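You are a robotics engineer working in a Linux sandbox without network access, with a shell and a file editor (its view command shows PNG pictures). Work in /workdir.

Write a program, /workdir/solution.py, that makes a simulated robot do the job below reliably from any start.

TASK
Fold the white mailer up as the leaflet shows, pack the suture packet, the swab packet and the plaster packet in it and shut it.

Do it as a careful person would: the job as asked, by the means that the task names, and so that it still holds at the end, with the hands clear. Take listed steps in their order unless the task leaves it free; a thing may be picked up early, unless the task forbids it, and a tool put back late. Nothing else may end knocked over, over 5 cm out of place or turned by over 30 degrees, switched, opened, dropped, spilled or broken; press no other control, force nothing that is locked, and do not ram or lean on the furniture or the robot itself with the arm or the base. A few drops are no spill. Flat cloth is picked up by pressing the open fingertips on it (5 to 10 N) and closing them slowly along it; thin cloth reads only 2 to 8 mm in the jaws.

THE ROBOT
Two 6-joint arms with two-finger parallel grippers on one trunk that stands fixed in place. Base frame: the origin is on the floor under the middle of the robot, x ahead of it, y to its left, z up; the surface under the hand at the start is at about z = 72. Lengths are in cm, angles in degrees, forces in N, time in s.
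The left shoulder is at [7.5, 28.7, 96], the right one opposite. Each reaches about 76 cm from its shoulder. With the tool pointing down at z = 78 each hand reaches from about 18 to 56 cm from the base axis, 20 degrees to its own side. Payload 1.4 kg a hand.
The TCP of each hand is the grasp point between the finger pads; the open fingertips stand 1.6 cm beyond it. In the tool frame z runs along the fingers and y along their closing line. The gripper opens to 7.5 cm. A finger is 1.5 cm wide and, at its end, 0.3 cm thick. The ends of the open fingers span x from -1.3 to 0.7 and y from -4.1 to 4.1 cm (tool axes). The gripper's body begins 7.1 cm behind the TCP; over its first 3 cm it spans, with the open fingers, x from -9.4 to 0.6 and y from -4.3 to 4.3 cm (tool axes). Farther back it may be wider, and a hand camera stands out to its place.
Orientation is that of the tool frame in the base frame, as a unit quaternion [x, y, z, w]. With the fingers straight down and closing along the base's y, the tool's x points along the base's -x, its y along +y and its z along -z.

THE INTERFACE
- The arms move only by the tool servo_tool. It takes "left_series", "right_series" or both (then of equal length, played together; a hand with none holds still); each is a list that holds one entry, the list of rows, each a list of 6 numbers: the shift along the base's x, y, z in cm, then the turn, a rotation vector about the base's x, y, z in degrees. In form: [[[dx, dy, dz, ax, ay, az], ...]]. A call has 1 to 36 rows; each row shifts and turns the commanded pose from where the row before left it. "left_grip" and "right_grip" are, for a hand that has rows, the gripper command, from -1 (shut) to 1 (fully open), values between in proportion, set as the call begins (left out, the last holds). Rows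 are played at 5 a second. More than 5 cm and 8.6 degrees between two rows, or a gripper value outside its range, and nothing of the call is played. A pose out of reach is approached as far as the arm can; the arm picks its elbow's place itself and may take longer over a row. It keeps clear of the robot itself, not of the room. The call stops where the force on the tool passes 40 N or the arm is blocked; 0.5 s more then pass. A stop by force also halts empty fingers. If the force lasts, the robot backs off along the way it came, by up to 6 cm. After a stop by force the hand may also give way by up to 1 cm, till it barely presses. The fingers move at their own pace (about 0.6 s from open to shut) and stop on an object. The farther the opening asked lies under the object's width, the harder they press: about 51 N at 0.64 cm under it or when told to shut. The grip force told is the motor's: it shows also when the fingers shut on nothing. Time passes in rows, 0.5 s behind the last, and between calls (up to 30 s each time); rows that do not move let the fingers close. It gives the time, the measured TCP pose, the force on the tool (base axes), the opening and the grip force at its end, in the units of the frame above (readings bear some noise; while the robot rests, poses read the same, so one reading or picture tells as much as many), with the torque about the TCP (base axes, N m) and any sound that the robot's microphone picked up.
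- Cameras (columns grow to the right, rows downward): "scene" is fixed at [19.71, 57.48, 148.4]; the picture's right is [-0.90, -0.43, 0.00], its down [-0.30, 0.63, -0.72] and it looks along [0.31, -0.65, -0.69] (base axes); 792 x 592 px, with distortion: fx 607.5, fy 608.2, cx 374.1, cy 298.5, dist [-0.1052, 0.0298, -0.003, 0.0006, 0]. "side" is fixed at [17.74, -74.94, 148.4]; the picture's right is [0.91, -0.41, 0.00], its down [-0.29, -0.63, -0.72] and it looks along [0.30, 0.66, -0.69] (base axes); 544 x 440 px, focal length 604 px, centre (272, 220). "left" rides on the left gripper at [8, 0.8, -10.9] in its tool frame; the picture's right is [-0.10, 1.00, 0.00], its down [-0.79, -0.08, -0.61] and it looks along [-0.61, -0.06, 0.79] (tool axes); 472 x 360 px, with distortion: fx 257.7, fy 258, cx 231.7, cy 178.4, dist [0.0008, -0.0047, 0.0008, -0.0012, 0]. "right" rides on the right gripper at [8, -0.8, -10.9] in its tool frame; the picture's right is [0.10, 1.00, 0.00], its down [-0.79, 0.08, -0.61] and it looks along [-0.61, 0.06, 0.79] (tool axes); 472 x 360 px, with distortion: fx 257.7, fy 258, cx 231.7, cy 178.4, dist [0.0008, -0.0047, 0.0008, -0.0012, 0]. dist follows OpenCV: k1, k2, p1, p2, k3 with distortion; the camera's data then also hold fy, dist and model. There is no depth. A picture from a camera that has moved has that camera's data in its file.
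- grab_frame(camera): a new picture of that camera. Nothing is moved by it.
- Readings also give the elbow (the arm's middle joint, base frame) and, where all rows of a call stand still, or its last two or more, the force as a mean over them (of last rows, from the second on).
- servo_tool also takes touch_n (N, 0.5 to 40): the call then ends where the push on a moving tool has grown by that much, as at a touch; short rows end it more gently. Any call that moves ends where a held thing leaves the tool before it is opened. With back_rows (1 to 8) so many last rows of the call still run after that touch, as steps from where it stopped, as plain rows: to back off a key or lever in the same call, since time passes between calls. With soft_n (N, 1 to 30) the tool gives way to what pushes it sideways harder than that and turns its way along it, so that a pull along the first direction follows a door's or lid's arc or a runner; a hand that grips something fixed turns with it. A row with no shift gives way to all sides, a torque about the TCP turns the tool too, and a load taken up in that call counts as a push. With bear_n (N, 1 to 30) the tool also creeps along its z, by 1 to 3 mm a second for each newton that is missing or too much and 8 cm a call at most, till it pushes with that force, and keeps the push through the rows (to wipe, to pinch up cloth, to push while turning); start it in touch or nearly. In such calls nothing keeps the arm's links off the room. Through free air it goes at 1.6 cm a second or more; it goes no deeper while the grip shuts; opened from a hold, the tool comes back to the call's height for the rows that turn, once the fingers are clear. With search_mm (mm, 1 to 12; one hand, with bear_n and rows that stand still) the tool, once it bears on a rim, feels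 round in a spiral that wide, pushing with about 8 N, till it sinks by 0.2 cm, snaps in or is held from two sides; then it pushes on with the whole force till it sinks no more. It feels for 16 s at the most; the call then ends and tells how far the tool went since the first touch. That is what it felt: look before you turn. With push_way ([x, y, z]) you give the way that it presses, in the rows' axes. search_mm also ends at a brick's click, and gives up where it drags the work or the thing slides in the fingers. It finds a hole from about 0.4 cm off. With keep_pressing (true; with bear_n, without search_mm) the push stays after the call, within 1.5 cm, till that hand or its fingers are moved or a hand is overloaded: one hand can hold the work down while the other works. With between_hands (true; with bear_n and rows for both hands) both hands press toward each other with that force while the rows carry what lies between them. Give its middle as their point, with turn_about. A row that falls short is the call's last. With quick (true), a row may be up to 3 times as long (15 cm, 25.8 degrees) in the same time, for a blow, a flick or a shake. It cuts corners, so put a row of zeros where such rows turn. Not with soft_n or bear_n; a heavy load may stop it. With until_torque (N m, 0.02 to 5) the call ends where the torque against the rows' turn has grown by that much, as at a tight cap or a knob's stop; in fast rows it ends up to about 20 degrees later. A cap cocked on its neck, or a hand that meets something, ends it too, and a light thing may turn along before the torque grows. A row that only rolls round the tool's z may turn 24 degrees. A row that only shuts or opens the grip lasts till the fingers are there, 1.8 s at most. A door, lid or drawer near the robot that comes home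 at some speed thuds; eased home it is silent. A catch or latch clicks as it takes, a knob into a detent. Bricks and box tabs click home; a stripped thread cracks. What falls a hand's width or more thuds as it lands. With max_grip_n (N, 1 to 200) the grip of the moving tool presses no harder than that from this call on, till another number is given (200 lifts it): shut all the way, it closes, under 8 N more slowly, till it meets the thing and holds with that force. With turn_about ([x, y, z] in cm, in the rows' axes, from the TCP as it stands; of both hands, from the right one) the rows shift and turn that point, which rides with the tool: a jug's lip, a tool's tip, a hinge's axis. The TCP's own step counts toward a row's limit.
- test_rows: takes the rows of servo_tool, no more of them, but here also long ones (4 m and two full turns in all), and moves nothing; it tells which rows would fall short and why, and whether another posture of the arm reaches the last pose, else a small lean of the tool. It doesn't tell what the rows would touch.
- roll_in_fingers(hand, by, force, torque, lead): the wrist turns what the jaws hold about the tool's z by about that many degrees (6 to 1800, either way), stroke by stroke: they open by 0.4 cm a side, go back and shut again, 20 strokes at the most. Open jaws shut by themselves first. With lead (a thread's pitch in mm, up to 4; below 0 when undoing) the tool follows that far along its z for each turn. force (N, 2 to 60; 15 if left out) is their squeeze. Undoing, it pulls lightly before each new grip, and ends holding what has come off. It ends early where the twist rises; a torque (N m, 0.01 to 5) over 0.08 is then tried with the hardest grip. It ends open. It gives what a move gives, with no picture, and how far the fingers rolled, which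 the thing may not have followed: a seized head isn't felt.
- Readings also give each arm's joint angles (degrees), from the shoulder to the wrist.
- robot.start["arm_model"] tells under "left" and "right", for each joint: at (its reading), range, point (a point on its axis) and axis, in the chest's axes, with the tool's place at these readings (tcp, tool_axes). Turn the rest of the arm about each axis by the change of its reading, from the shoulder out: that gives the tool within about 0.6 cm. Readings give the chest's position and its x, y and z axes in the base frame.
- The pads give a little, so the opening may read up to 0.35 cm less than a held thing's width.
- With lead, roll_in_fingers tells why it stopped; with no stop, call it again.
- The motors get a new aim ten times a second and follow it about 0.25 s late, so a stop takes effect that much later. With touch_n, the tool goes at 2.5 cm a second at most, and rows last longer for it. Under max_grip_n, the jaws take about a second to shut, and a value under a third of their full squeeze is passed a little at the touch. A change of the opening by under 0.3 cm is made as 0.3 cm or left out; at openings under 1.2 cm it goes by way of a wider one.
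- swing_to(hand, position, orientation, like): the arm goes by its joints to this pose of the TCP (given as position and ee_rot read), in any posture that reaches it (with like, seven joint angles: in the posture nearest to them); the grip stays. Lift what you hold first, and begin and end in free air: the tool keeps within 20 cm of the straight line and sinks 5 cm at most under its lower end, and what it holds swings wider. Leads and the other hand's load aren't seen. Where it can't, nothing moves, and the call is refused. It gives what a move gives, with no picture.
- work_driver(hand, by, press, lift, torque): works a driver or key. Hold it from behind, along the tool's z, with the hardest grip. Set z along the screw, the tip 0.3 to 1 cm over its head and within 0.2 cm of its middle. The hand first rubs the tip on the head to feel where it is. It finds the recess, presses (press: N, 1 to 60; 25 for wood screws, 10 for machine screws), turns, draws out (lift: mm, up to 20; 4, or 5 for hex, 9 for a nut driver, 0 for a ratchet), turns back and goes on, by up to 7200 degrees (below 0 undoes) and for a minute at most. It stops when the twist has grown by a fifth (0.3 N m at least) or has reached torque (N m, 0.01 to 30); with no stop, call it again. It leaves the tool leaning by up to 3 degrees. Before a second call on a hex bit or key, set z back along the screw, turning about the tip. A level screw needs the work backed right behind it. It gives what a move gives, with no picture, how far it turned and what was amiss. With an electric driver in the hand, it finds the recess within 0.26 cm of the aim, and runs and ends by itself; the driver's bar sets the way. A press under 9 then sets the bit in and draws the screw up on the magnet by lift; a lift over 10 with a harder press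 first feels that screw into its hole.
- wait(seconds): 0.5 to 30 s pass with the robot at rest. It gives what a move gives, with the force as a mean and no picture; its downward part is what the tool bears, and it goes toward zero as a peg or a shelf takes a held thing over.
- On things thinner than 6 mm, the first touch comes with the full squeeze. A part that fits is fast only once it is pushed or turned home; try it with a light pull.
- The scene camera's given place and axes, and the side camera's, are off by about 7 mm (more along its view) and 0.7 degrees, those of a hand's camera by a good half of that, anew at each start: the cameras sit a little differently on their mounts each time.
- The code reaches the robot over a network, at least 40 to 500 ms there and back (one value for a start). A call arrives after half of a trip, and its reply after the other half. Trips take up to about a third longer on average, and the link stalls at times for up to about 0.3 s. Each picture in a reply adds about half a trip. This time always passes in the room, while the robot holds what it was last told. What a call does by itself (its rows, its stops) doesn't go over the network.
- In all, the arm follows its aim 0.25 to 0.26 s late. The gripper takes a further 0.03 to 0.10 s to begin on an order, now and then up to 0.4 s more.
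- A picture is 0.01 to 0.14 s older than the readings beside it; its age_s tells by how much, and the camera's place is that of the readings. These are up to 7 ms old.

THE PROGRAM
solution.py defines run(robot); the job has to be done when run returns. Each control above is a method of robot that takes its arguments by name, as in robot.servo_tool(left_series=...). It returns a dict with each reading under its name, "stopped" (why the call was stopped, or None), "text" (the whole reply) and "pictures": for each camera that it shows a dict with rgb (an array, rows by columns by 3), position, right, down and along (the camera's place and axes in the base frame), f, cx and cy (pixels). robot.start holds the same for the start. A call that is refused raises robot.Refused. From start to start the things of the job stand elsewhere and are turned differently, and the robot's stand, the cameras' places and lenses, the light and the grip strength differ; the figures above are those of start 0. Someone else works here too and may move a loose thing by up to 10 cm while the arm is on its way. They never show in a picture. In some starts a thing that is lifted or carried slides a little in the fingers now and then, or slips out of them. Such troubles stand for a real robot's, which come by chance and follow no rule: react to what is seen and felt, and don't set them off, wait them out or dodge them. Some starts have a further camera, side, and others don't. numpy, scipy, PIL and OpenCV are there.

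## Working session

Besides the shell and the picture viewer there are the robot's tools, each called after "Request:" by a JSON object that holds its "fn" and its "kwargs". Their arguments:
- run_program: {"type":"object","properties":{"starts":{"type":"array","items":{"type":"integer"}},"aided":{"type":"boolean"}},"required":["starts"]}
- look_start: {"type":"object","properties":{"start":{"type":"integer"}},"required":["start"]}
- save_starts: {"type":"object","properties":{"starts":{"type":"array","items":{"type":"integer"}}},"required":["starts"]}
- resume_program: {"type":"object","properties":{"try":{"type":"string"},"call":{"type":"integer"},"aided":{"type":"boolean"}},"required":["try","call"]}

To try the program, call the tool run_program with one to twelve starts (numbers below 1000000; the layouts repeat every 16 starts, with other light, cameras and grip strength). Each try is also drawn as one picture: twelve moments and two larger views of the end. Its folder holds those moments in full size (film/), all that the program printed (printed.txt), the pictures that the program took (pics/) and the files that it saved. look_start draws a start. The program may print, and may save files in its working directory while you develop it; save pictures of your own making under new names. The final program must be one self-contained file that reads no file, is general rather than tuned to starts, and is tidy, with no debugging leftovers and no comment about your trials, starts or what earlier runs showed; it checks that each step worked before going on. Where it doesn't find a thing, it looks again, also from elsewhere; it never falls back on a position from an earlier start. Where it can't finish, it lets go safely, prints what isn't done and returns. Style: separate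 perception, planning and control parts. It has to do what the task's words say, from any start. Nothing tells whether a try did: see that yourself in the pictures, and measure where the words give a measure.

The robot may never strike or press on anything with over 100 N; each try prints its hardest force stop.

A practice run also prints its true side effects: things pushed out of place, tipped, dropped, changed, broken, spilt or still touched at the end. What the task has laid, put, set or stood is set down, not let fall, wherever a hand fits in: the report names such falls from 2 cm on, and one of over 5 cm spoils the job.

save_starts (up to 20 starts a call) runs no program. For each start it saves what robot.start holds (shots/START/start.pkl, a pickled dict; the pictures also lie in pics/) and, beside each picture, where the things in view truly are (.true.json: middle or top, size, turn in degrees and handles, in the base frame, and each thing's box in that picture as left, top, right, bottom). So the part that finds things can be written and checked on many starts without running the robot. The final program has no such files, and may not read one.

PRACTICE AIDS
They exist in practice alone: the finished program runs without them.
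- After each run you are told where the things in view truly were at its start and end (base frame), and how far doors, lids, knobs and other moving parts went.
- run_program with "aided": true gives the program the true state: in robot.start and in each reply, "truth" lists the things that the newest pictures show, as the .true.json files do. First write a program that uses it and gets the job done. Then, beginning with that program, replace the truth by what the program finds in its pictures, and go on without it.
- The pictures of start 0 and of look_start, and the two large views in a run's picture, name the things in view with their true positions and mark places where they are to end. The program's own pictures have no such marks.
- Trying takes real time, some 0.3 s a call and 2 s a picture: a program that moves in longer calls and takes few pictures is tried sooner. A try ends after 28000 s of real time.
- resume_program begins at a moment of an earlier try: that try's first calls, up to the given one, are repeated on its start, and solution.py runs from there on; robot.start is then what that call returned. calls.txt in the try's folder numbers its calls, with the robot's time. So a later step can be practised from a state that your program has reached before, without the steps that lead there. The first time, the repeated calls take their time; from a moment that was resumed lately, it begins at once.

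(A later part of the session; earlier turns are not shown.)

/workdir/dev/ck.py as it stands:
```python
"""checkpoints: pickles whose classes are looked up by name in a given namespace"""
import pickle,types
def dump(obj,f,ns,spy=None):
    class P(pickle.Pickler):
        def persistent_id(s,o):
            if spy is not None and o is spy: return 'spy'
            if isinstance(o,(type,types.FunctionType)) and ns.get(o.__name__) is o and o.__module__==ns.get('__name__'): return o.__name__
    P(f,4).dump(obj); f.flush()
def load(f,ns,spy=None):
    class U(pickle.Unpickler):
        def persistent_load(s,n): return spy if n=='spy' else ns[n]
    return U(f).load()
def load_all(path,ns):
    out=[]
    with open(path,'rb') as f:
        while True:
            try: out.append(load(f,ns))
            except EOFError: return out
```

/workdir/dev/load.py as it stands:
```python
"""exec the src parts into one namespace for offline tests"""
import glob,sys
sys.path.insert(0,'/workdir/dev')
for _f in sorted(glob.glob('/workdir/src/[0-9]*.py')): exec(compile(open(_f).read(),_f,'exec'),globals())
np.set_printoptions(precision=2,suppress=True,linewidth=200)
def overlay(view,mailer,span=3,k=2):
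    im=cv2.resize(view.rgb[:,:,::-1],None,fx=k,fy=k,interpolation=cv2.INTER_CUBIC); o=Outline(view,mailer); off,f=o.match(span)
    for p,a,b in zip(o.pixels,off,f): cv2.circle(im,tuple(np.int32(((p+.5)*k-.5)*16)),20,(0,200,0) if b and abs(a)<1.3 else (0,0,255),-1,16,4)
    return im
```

```bash
cd /workdir; cat src/70_job*; cat dev/e7.py dev/hooks.py build.py
```

```text
# ======================================================================================
# The job
# ======================================================================================

FRONT, BACK, LID, TUCK = "front wall", "back wall", "lid", "tuck flap"
SIDE_PIN = (0, 18, CARD), posture(90, 38), 22, OPEN     # on a side wall that still lies flat
FLOOR_PIN = (-1, 3.6, CARD), posture(90, 30, 8), 15


class Job(Moves):
    def __init__(self, robot):
        super().__init__(robot)
        self.station = None     # the pose (x, y, yaw) in which the mailer is worked on
        self.bare = None        # the cells of the table's map on which a packet may be put
        self.packets = {packet.name: packet for packet in PACKETS}      # those outside the box
        self.stirred = {}       # creases that were worked on since the last survey, and their likely folds

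    def fold(self, name):
        return self.mailer.folds[name]

    def do(self):
        self.achieve("finding the blank", lambda: self.station is not None, self.get_bearings)
        for side in SIDES:
            self.work("creasing an inner wall", lambda: self.mailer.bend(side) > 15, self.crease_inner_wall, side, tries=5)
        self.work("raising the front wall", lambda: self.fold(FRONT) > 72, self.raise_front_wall, tries=8)
        self.work("raising the back wall", lambda: self.fold(BACK) > 70, self.raise_back_wall, tries=5)
        self.station[0] = max(self.station[0], 41)      # leaves the wrists room in front of the trunk
        for side in SIDES:
            self.work("folding the ears in", lambda: not self.open_ears(side), self.fold_ears, side)
        for side in (RIGHT, LEFT):
            self.work("locking a side wall", lambda: self.is_locked(side), self.lock_side_wall, side, tries=5)
        for name in ("plaster packet", "suture packet", "swab packet"):
            self.work(f"packing the {name}", lambda: name not in self.packets, self.pack, name, tries=6)
        self.work("shutting the lid", self.is_shut, self.shut)

    def achieve(self, what, done, step, *arguments, tries=4):
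        """Repeats a step till its result is seen."""
        for _ in range(tries):
            if done():
                return
            try:
                step(*arguments)
            except Trouble as trouble:
                print(f"{what}: {trouble}")
                self.recover()
        if not done():
            raise GiveUp(what)

    def work(self, what, done, step, *arguments, tries=4):
        """The same for a step that needs the mailer at the work place."""
        def in_place():
            self.achieve("laying the mailer straight", self.is_in_place, self.put_in_place)
            step(*arguments)

        self.achieve(what, done, in_place, tries=tries)

    def recover(self):
        if self.station is not None:
            self.back_off()
            with suppress(Trouble):
                self.survey(*SIDES)

    # ---- Looking

    def get_bearings(self):
        """Finds the blank, calibrates the arms and cameras on it, and chooses the work place."""
        crew = self.crew
        crew.swing(*map(parked, SIDES), openings=dict.fromkeys(SIDES, OPEN))
        blank = self.search_blank()
        views = [self.look_from(*calibration_looks(blank, side), parked(side)) for side in SIDES]
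        self.mailer = calibrate_arms([crew.hands[side].arm for side in SIDES], views, blank)
        if self.mailer is None:
            raise Trouble("the hands' cameras disagree about the blank")
        for name in crew.fixed_cameras:
            view = crew.look(name)
            aim_roughly(view, self.mailer, 3.2)
            if fit_edges([view], self.mailer, (8, 5, 3, 3), camera=(1, 1)).support.sum() > 100:
                crew.fixed_poses[name] = view.position, view.axes
        views = self.look_over_table()
        self.bare = bare_table(views, self.mailer)
        edge = max(table_edge(view, self.mailer) for view in views)
        self.bare &= MAP_X > edge + 1
        self.station = np.array([np.clip(edge + HALF_DEPTH + 1, 36, 43), 0, 0])

    def search_blank(self):
        fits = [find_blank(self.crew.look(name)) for name in self.crew.fixed_cameras]
        if max(fit.support.sum() for fit in fits) < 120:
            fits += [find_blank(view) for side in SIDES for view in self.look_from(*table_looks(side))]
        best = max(fits, key=lambda fit: fit.support.sum())
        if best.support.sum() < 60:
            raise Trouble("the blank is not in sight")
        return best.mailer

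    def look_over_table(self):
        """Notes where the packets are that can be seen from afar; gives the views."""
        views = [view for side in SIDES for view in self.look_from(*table_looks(side))]
        views += [self.crew.look(name) for name in self.crew.fixed_poses]
        for name, packet in self.packets.items():
            found, _ = min((find_packet(view, packet) for view in views), key=lambda sighting: sighting[1])
            self.packets[name] = found or replace(packet, x=np.nan)
        return views

    def survey(self, *sides):
        """Measures the mailer's place and folds with the cameras of these hands, which stand by."""
        views = [self.crew.look(side) for side in sides]
        self.mailer = track_mailer(views, self.mailer, self.stirred)
        self.stirred = {}

    # ---- The packets

    def reach_for(self, name):
        """Brings a hand over a packet, till its camera shows the packet where it was expected. Gives the grasp."""
        for _ in range(6):
            if np.isnan(self.packets[name].x):
                self.look_over_table()
            packet = self.packets[name]
            if np.isnan(packet.x):
                raise Trouble(f"the {name} is not in sight")
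            side = LEFT if packet.y > 0 else RIGHT
            arm = self.crew.hands[side].arm
            grasp = packet_grasp(arm, side, packet)
            if grasp is None:
                self.packets[name] = self.rake(side, packet)
                continue
            found, misfit = find_packet(*self.look_from(backed(grasp[0], 9)), packet)
            self.packets[name] = found or replace(packet, x=np.nan)
            if misfit < 0.3 and np.hypot(found.x - packet.x, found.y - packet.y) < 1.5:
                if abs(wrapped(found.yaw - packet.yaw, 180)) < 12:
                    return moved_along(grasp[0], packet, found), grasp[1]
        raise Trouble(f"the {name} can't be reached")

    @contextmanager
    def carrying(self, name):
        """Holds a packet; if the way fails with the packet still in the fingers, it is put back."""
        grasp, pitch = self.reach_for(name)
        packet = self.packets[name]
        try:
            self.take_packet(packet, grasp)
            yield grasp, pitch
        except Trouble:
            if abs(self.crew.hands[grasp.side].opening - packet.width) < 0.8:
                self.crew.swing(raised(grasp, 9))
                self.set_down(packet, grasp)
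            raise

    def move_aside(self, name, needed):
        with self.carrying(name) as (grasp, pitch):
            side, packet = grasp.side, self.packets[name]
            others = [other.corners() for other in self.packets.values() if other.name != name and not np.isnan(other.x)]
            bare = self.bare | cells_under([packet.corners()], 3)
            spot = packet_spot(self.crew.hands[side].arm, side, packet, needed | cells_under(others, 3), bare)
            self.set_down(packet, Place(Mailer(spot.x, spot.y, 90 * side), side)((0, 0.5, 1.3), posture(90, pitch), at=PADS))
            self.packets[name] = spot
        self.crew.swing(parked(side))

    def pack(self, name):
        side, level = LEFT, CARD + PACKET_HEIGHT * (len(PACKETS) - len(self.packets))
        try:
            with self.carrying(name) as (grasp, pitch):
                side = grasp.side
                self.crew.follow(replace(raised(grasp, 9), pace=2))
                self.put_in(side, replace(self.packets[name], level=level), pitch)
        except Trouble as trouble:
            print(f"packing the {name}: {trouble}")
            self.recover()
        if shows_inside(self.look_inside(side), self.mailer, replace(self.packets[name], level=level)):
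            del self.packets[name]
        self.stand_by(*SIDES)
        self.survey(*SIDES)

    # ---- The work place

    def is_in_place(self):
        off = self.mailer.pose - self.station
        return -1 < off[0] < 1.6 and abs(off[1]) < 2.5 and abs(wrapped(off[2])) < 5

    def put_in_place(self):
        needed = needed_room(self.mailer, self.station)
        for name in self.packets:
            self.achieve(f"moving the {name} aside", lambda: not self.is_in_the_way(name, needed), self.move_aside, name, needed)
        self.stand_by(*SIDES)
        self.survey(*SIDES)
        side, poses = LEFT if self.mailer.y > -3 else RIGHT, route(self.mailer, self.station)
        if self.fold(FRONT) > 50:
            self.slide(side, poses)
        else:
            self.crew.swing(parked(-side))
            self.drag(side, poses)
        self.stand_by(*SIDES)
        self.survey(*SIDES)

    def is_in_the_way(self, name, needed):
        packet = self.packets[name]
        return np.isnan(packet.x) or (cells_under([packet.corners()]) & needed).any()

    # ---- Folding

    def crease_inner_wall(self, side):
        """While the wall lies flat: bends it up a little, so that a finger gets under it later."""
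        self.stirred[part(side, "inner wall")] = 22
        self.pinch_fold(side, (0, 16.3), 180, 1, 6.2, self.mailer.bend(side), 48, (5, 10), most_inset=0.6, bite=12)
        self.survey(side)

    def push(self, side, way, name, likely):
        self.stirred[name] = likely
        self.push_along(*way(self.place(side)))
        self.survey(side)

    def raise_front_wall(self):
        now = self.fold(FRONT)
        if now < 42:
            self.stirred[FRONT] = 23 if now < 15 else 80
            self.pinch_fold(LEFT, (-HALF_DEPTH, 5.5), 90, -1, 6.3, now, 48, (0, 20))
            self.survey(*SIDES)
        else:
            with self.pinned(RIGHT, *SIDE_PIN):
                self.push(LEFT, front_wall_way, FRONT, 80)

    def raise_back_wall(self):
        with self.pinned(RIGHT, *SIDE_PIN):
            if self.fold(BACK) < 8:
                self.stirred[BACK] = 15
                self.pinch_fold(LEFT, (HALF_DEPTH, 10.8), 90, 1, 6.0, self.fold(BACK), 42)
                self.survey(LEFT)
            if self.fold(BACK) >= 8:
                self.push(LEFT, back_wall_way, BACK, 78)
        self.survey(*SIDES)

    def open_ears(self, side):
        return [name for name in ("front ear", "back ear") if self.fold(part(side, name)) < 66]

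    def fold_ears(self, side):
        with self.pinned(-side, *(FLOOR_PIN if self.is_locked(-side) else SIDE_PIN)):
            for name in self.open_ears(side):
                self.push(side, front_ear_way if name == "front ear" else back_ear_way, part(side, name), 78)
        self.survey(*SIDES)

    def is_locked(self, side):
        return abs(self.fold(part(side, "outer wall")) - 90) < 10 and self.mailer.bend(side) > 165

    @contextmanager
    def walls_square(self, side):
        """A hand holds the front and back walls square by its side's ears."""
        draw, aims = self.hold_ears(side), np.full(2, 90.0)
        for share in (0.33, 0.67):
            draw(aims, share)
        for _ in range(4):
            draw(aims)
            self.stirred.update({FRONT: 88, BACK: 88})
            self.survey(-side)
            short = 88 - np.array([self.fold(FRONT), self.fold(BACK)])
            if np.abs(short).max() < 2.5:
                break
            aims += np.clip(short, -6, 6)
        else:
            self.let_go_of_ears(side)
            raise Trouble("the walls don't come square")
        yield
        self.let_go_of_ears(side)

    def lock_side_wall(self, side):
        outer, top, inner = (part(side, name) for name in ("outer wall", "wall top", "inner wall"))
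        with self.pinned(-side, *FLOOR_PIN) if self.is_locked(-side) else self.walls_square(-side):
            if self.fold(outer) < 20:
                self.stirred.update({outer: 32, inner: self.fold(inner)})
                self.lift_side_wall(side)
                self.survey(side)
            if self.fold(outer) >= 15:
                self.stirred.update({outer: 90, top: 90, inner: 90})
                self.roll_side_wall(side)
                self.seat_side_wall(side)
                self.stand_by(side)
        self.survey(*SIDES)

    # ---- Shutting

    def is_shut(self):
        return self.fold(BACK) + self.fold(LID) > 174 and self.fold(TUCK) > 75

    def fold_wing(self, side):
        self.hold_lid(-side)
        self.stirred[LID] = self.fold(LID)
        self.push(side, wing_way, part(side, "lid wing"), 94)
        self.let_go_of_lid(-side, self.fold(TUCK))
        self.survey(*SIDES)

    def fold_tuck_flap(self):
        self.hold_lid(LEFT)
        self.pin_side_wall(RIGHT)
        self.stirred.update({LID: 15, TUCK: 54})
        self.bend_tuck_flap(LEFT)
        self.let_go_of_side_wall(RIGHT)
        self.survey(*SIDES)

    def shut(self):
        for side in SIDES:
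            self.work("folding a wing in", lambda: self.fold(part(side, "lid wing")) > 86, self.fold_wing, side)
        self.work("folding the tuck flap", lambda: self.fold(TUCK) > 40, self.fold_tuck_flap)
        self.pin_side_wall(RIGHT)
        self.stirred.update({LID: 91, TUCK: 90})
        self.shut_lid(LEFT)
        self.survey(*SIDES)


def run(robot):
    job = Job(robot)
    try:
        job.do()
        print("The mailer is folded, packed and shut.")
    except GiveUp as step:
        print(f"Not done: {step}, and what comes after it.")
    with suppress(Trouble):
        job.crew.swing(*map(parked, SIDES), openings=dict.fromkeys(SIDES, OPEN))
def _true_survey(self,*sides):
    for side in sides: self.crew.look(side)
    if self.fold(BACK)>40 or BACK in self.stirred: self.crew.look('scene')
    self.mailer=self.crew.robot.true_mailer(); self.stirred={}
Job.survey=_true_survey

# ---------------------------------------------------------------- development hooks
import sys,os,inspect,copy; sys.path.insert(0,'/workdir/dev')
import ck
np.set_printoptions(precision=1,suppress=True,linewidth=200)
def short(n): return n.replace('white mailer ','').replace('right ','R').replace('left ','L').replace(' wall','').replace('wall ','').replace('front ear','fe').replace('back ear','be').replace('lid wing','wing').replace(' flap','').replace('outer','out').replace('inner','in')
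_rtj=Hand.command_for
def _spy_rtj(self,q,at=TIP,push=np.zeros(3)): self.at=at; return _rtj(self,q,at,push)
Hand.command_for=_spy_rtj
_look=Crew.look
def _spy_look(self,camera):
    v=_look(self,camera); s=self.robot
    if isinstance(s,Spy):
        w=copy.copy(v); w.rgb=cv2.imencode('.png',np.ascontiguousarray(v.rgb))[1]; w.grey=w.blocked=None; w.hidden=np.packbits(v.hidden>0)
        ck.dump((s.n,camera,w,s.true_mailer() if s.truth else None,s.job.mailer,{k:t for k,t in s.truth.items() if 'packet' in k},dict(s.job.stirred),inspect.stack(0)[2 if '<' in inspect.stack(0)[1].function else 1].function,s.ages()),s.views,globals())
    return v
Crew.look=_spy_look
class Spy:
    def __init__(s,robot):
        s.robot=robot; s.Refused=robot.Refused; s.start=robot.start; s.n=0; s.log=open('log.txt','w'); s.views=open('views.pkl','wb'); s.truth={}; s.shown={}; s.job=None
        s.resumed=robot.start.get('t',1)>0; s.note(s.start)
        if s.resumed:
            run,n=open('/workdir/dev/resume.txt').read().split(); s.n=int(n)
            s.old,s.truth,s.start,s.extra=ck.load(open(f'/workdir/runs/{run}/ck_{n}.pkl','rb'),globals(),s)
    def mark(s,label='',extra=None):
        ck.dump((s.job,s.truth,dict(s.start,pictures={}),extra),open(f'ck_{s.n}.pkl','wb'),globals(),s); s.say(s.n,'MARK',label)
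    def note(s,r):
        for t in r.get('truth') or []: s.truth[t['name']]=dict(t,n=s.n)
    def ages(s): return {n:s.n-s.truth.get('white mailer '+n,{'n':-999})['n'] for n in CREASES}
    def true_mailer(s):
        m=s.truth['white mailer']; f=dict(s.job.mailer.folds) if s.job.mailer else dict.fromkeys(CREASES,0.)
        f.update({n:s.truth['white mailer '+n]['now'] for n in CREASES if 'white mailer '+n in s.truth})
        M=Mailer(*m['centre'][:2],wrapped(m['yaw']+90),f)
        if getattr(s.job,'frame',None) is not None: a,b=s.job.frame; M=M.moved_to(*(b.origin+about_z(b.yaw-a.yaw)@(M.origin-a.origin))[:2],wrapped(M.yaw+b.yaw-a.yaw))
        return M
    def say(s,*a): print(*a,file=s.log,flush=True)
    def __getattr__(s,name):
        def call(**a):
            s.n+=1; r=getattr(s.robot,name)(**a); s.note(r); who=[f.function for f in inspect.stack(0)[1:7] if f.function not in('play','take','<listcomp>','run','_spy_look')][:2]; txt=''
            if 'white mailer' in s.truth:
                m=s.true_mailer(); ch={n:v for n,v in m.folds.items() if abs(v-s.shown.get(n,0))>2}; s.shown.update(ch); tilt=s.truth['white mailer']['tilt']
                txt=f"box {m.x:.1f} {m.y:.1f} {m.yaw:.0f}{' T%d'%tilt if tilt>1 else ''} | "+' '.join(f'{short(n)}={v:.0f}' for n,v in ch.items())
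            else: m=s.job.mailer
            for side,h in s.job.crew.hands.items():
                if h.name+'_series' in a and m is not None:
                    h.read(r); P=Place(m,side)
                    at=getattr(h,'at',TIP); at=at if abs(at[1])<.01 else np.array([at[0],np.sign(at[1])*h.opening/2,at[2]])
                    txt+=f" | {h.name[0]} {P.local(h.point(at))} F{np.round(P.axes.T@-h.force).astype(int)} op{h.opening:.1f}"+(f" g{h.squeeze:.0f}" if h.squeeze>1 and h.opening>.05 else '')
            s.say(f"{s.n} t{r.get('t',0):.0f} {'<'.join(who)}",txt,*[f'{k}:{v}' for k,v in r.items() if not k.startswith(('left_','right_','chest','left joints','right joints','stopped in')) and k not in('text','t','truth','pictures','taken') and v]); return r
        return call
def dev_job(robot):
    spy=Spy(robot); job=spy.job=Job(spy)
    if spy.resumed:
        crew=job.crew; job.__dict__.update(spy.old.__dict__); crew.__dict__.update(job.crew.__dict__); job.crew=crew
    return spy,job

_achieve=Job.achieve
def _spy_achieve(self,what,done,step,*a,tries=4):
    spy=self.crew.robot
    def logged(*a):
        if 'straight' not in what or True: spy.mark(what)
        try: step(*a)
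        except Trouble as e: spy.say(spy.n,'TROUBLE',e); raise
    _achieve(self,what,done,logged,*a,tries=tries)
Job.achieve=_spy_achieve
_bear=Job.get_bearings
def _spy_bear(self):
    _bear(self); spy=self.crew.robot
    if spy.truth:
        t=spy.true_mailer(); self.frame=t,self.mailer
        spy.say(spy.n,'BEARINGS off',self.mailer.pose-t.pose,'station',self.station,list(self.crew.fixed_poses),*[f"{k[:3]} {np.hypot(p.x-spy.truth[k]['centre'][0],p.y-spy.truth[k]['centre'][1]):.1f}" for k,p in self.packets.items() if k in spy.truth])
    for h in self.crew.hands.values(): spy.say('cal',h.arm.errors)
Job.get_bearings=_spy_bear
def run(robot):
    spy,job=dev_job(robot)
    try: job.do(); print('DONE')
    except GiveUp as e: print('GAVE UP',e)
    spy.mark('end')
    with suppress(Trouble): job.crew.swing(*map(parked,SIDES),openings=dict.fromkeys(SIDES,OPEN))
    job.crew.look('scene')
"""python3 build.py [experiment.py]: solution.py from src/ (with the dev hooks and an experiment if given)."""
import glob,sys
s=''.join(open(f).read().rstrip('\n')+'\n\n\n' for f in sorted(glob.glob('/workdir/src/[0-9]*.py'))).rstrip('\n')+'\n'
if len(sys.argv)>1: s+=open('/workdir/dev/hooks.py').read()+'\n'+open(sys.argv[1]).read()
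open('/workdir/solution.py','w').write(s)
```

```bash
cd /workdir; cp -r src tmp/src_ctx11; cat tmp/r3.py; cat dev/kinbot.py | head -70; cat dev/vw.py; cat tmp/v1.py; grep -n "slide" runs/049_start1/log.txt | head
```

```text
"kinematic dry run of the whole flow on the layouts; perception replaced by the truth"
import sys; sys.path.insert(0,'/workdir/dev')
from kinbot import *
from top import *
import load
ideal()
def dry(n,whole=False,T=None):
    T=T or truth(n); m=T['white mailer']; M=Mailer(*m['centre'][:2],wrapped(m['yaw']+90)); bot=KinBot(n); job=Job(bot); crew=job.crew
    W={p.name:replace(p,x=T[p.name]['centre'][0],y=T[p.name]['centre'][1],yaw=wrapped(T[p.name]['yaw'],180)) for p in PACKETS}; W0=dict(W); log=[]
    st=start(n); fixed=[View(st['pictures'][c]) for c in crew.fixed_cameras]
    for v in fixed: aim_roughly(v,M,3.2); fit_edges([v],M,(8,5,3,3),camera=(1,1))
    crew.look=lambda c:None
    def bearings():
        bot.label='cal'; crew.swing(*map(parked,SIDES))
        for side in SIDES: job.look_from(*calibration_looks(M,side),parked(side))
        job.mailer=M; job.look_over_table(); job.bare=bare_table(fixed,M); edge=max(table_edge(v,M) for v in fixed); job.bare&=MAP_X>edge+1; job.station=np.array([np.clip(edge+6.4,36,43),0,0])
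    def over():
        for side in SIDES: job.look_from(*table_looks(side))
        job.packets={k:W[k] for k in job.packets}
    def survey(*s): job.mailer=job.mailer.with_folds(job.stirred); job.stirred={}
    job.get_bearings=bearings; job.look_over_table=over; job.survey=survey; job.check_hold=lambda *a:0
    load.find_packet=lambda v,p:(W[p.name],.1); load.shows_inside=lambda *a:True
    def wrap(name,after=None):
        f=getattr(job,name)
        def g(*a):
            bot.label=name; r=f(*a)
            if after: after(r,*a)
            return r
        setattr(job,name,g)
    def raked(r,side,p): W[p.name]=r; log.append('rake '+p.name[:3])
    def aside(r,name,_): W[name]=job.packets[name]; log.append(f'{name[:3]}->{W[name].x:.0f},{W[name].y:.0f}')
    wrap('rake',raked); wrap('move_aside',aside); wrap('drag'); wrap('pack'); wrap('slide')
    wrap('reach_for',lambda r,name:log.append(f'p{r[1]}'))
    for k in 'crease_inner_wall raise_front_wall raise_back_wall fold_ears lock_side_wall fold_wing fold_tuck_flap shut_lid'.split(): wrap(k)
    ch=job.crew.grip
    def grip(side,op,*a,**k): bot.hold[SIDE_NAME[side]]=.3; return ch(side,op,*a,**k)
    crew.grip=grip; bot.hold=dict(left=.3,right=.3)
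    try:
        if whole: job.do()
        else:
            bearings(); job.put_in_place(); job.station[0]=max(41,job.station[0]); job.mailer=Mailer(job.station[0],0,0,{k:0 if k in(LID,TUCK) or 'wing' in k else 90 for k in CREASES})
            for k in list(job.packets): job.pack(k)
    except (Trouble,GiveUp) as e: log.append(f'FAIL {e}')
    # clearance of the standing box while fetching packets
    B={k:v for k,v in zip(PANELS,job.mailer.corners()) if k in('lid','left lid wing','right lid wing','tuck flap')}; near=(9,)
    if not whole:
      for _,l,q,g in bot.trace[::2]:
        if l in('pack','reach_for') and _>n_drag(bot):
            for h in q: near=min(near,geo.nearest({k:v for k,v in geo.arm_parts(geo.KIN[h],h,q[h],g[h]).items() if k!='upper'},B,3)[:3],key=lambda x:x[0])
    print(n,f't{bot.t:.0f} x{job.station[0]:.0f}',*log,{k:float(v) for k,v in bot.guard.items() if v<2},'box',np.round(near[0],1),near[1:],flush=True)
    im=from_above(fixed[0],fixed[0].rgb)[0][...,::-1].copy(); im[job.bare]=im[job.bare]*[.7,1,.7]; nd=needed_room(M,np.array([36,0,0])); im[nd]=im[nd]*[.8,.8,1]
    im[cells_under([p.corners() for p in W.values()])]=255,0,0
    return cv2.resize(im[:19:-1,::-1],None,fx=1.5,fy=1.5)
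def n_drag(bot): return max([t[0] for t in bot.trace if t[1]=='drag']+[0])+3
if __name__=='__main__':
    ims=[dry(int(n),'w' in sys.argv) for n in sys.argv[1:] if n!='w']
    while len(ims)%4: ims.append(ims[0]*0)
    cv2.imwrite(f'/workdir/tmp/m{int(sys.argv[1])//8}.png',np.vstack([np.hstack(ims[i:i+4]) for i in range(0,len(ims),4)]))
"""Kinematic stand-in: no physics, checks reach and guard distances, records the hands' hulls."""
import pickle
from load import *
import load,geo
class KinBot:
    class Refused(Exception): pass
    def __init__(s,n=10,check=True):
        s.st=pickle.load(open(f'/workdir/shots/{n}/start.pkl','rb')); s.arm={h:Arm(s.st,g) for h,g in(('left',1),('right',-1))}
        s.q={h:np.array(s.st[h+'_joint angles'])[JOINTS] for h in s.arm}; s.cmd={h:a.pose(s.q[h]) for h,a in s.arm.items()}; s.g=dict(left=7.5,right=7.5); s.hold=dict(left=0,right=0)
        s.t=0; s.n=0; s.check=check; s.trace=[]; s.guard={}; s.label=''; s.start=dict(s.st,**s.reply())
    def reply(s,**more):
        r=dict(stopped=None,t=s.t,**more)
        for h,a in s.arm.items():
            p,R=a.pose(s.q[h]); r.update({h+'_position':p,h+'_ee_rot':Rotation.from_matrix(R).as_quat(),h+'_joint angles':np.insert(s.q[h],2,0),h+'_opening':max(s.g[h],s.hold[h]),h+'_wrist_force':np.zeros(3),h+'_grasp_force':10})
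        return r
    def servo_tool(s,max_grip_n=None,**a):
        s.n+=1; H=[h for h in s.arm if h+'_series' in a]; n=len(a[H[0]+'_series'][0]); more={}; s.t+=n/5+.8
        for h in H:
            if h+'_grip' in a: s.g[h]=(a[h+'_grip']+1)*3.75
        for i in range(n):
            for h in H:
                r=np.array(a[h+'_series'][0][i]); s.cmd[h]=s.cmd[h][0]+r[:3],rotation(r[3:])@s.cmd[h][1]
                q=s.arm[h].solve(*s.cmd[h],s.q[h],np.zeros(3),s.arm[h].limits+[[-2],[2]])
                if q is None: more['out of reach']=1
                else: s.q[h]=q
            s.trace.append((s.n,s.label,dict(s.q),{h:max(s.g[h],s.hold[h]) for h in s.g}))
            if s.check and (i%3==0 or i==n-1):
                A={h:geo.arm_parts(geo.KIN[h],h,s.q[h],s.g[h]) for h in s.q}
                for w in [geo.nearest(A['left'],A['right'],3)]+[geo.nearest({h[0]+k:v for k,v in A[h].items() if k!='upper'},{'beam':geo.BEAM},3) for h in H]:
                    if w[1]: k=(s.label,w[1],w[2]); s.guard[k]=min(s.guard.get(k,9),round(w[0],1))
        return s.reply(**more)
    def wait(s,seconds): s.t+=seconds; return s.reply()
def ideal():
    for k in('SAG','FLEX','BACKLASH'): getattr(load,k)[:]=0
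    load.FRICTION_LAG[:]=1e-6; load.STIFFNESS[:]=1e9
def low_shapes(bot,z=2.6):
    "xy hulls of the parts of the hands under z"
    out=[]
    for n,label,q,g in bot.trace:
        for h in q:
            p,R=bot.arm[h].pose(q[h])
            if p[2]>72+14: continue
            for k,v in geo.arm_parts(geo.KIN[h],h,q[h],g[h]).items():
                d=v[:,2]-72-z
                if d.min()<0:
                    a,b=v[d<0],v[d>=0]; pts=[a]
                    if len(b): t=((72+z-a[:,2])[:,None]/(b[None,:,2]-a[:,None,2]))[...,None]; pts.append((a[:,None]+t*(b[None]-a[:,None])).reshape(-1,3))
                    out.append((label,np.vstack(pts)))
    return out
"""logged views: vs=views('045_start3') -> list of (call, camera, View, true mailer, job mailer, packets)"""
from load import *
import load,ck
def revive(w):
    rgb=cv2.imdecode(w.rgb,1); v=View(dict(rgb=rgb,f=1,cx=0,cy=0,position=w.position,right=w.axes[0],down=w.axes[1],along=w.axes[2]))
    for k,x in w.__dict__.items():
        if x is not None and k not in('rgb','hidden'): setattr(v,k,x)
    if getattr(w,'hidden',None) is not None and w.hidden.ndim==1: v.hidden=np.unpackbits(w.hidden)[:v.grey.size].reshape(v.grey.shape); v.blocked|=v.hidden
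    return v
def views(run):
    return [(n,c,revive(w),*r) for n,c,w,*r in ck.load_all(f'/workdir/runs/{run}/views.pkl',load.__dict__)]
import sys; sys.path.insert(0,'/workdir/dev')
from vw import *
def sheet(items,cols,w=330):
    ims=[]
    for lab,im in items:
        im=cv2.resize(im,(w,int(w*360/472)),interpolation=cv2.INTER_AREA); cv2.putText(im,str(lab),(3,14),0,.5,(0,0,255),1); ims.append(im)
    while len(ims)%cols: ims.append(ims[0]*0)
    cv2.imwrite('/workdir/tmp/m.png',np.vstack([np.hstack(ims[i:i+cols]) for i in range(0,len(ims),cols)]))
if __name__=='__main__':
    vs=[v for v in views('035_start3') if v[0]>35][:20]
    sheet([(f'{v[0]} {v[1]}',v[2].rgb[:,:,::-1]) for v in vs],5)
261:243 t577 swing<slide box 36.9 0.6 -1 |  | l [-6.2  5.9 13.2] F[ 0 -1 -1] op5.0
263:245 t583 grip<slide box 37.1 0.6 -1 |  | l [-6.4  3.   4.2] F[ 0  0 -2] op0.3 g26
264:246 t586 follow<slide box 41.2 0.1 -1 | back=73 | l [-6.5  2.9  4.2] F[ 3 -3 -1] op0.3 g27
265:247 t587 grip<slide box 41.2 0.1 -1 |  | l [-6.4  2.9  4.3] F[ 3 -2 -1] op5.0
266:248 t590 follow<slide box 41.2 0.1 -1 |  | l [-6.5  5.9 13.3] F[0 0 2] op5.0
418:395 t917 swing<slide box 39.2 4.4 -9 |  | l [-6.7  6.  13.2] F[-3  2  0] op5.1
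420:397 t923 grip<slide box 39.4 4.4 -10 |  | l [-7.2  2.9  3.8] F[ 0  0 -1] op0.3 g26
421:398 t927 follow<slide box 41.3 0.1 -1 |  | l [-7.1  2.9  4. ] F[ 2 -3 -1] op0.3 g26
422:399 t928 grip<slide box 41.3 0.1 -1 |  | l [-7.1  3.   4. ] F[ 2 -2 -2] op5.0
423:400 t931 follow<slide box 41.3 0.1 -1 |  | l [-7.1  5.7 13.4] F[-1  2  0] op5.0
```

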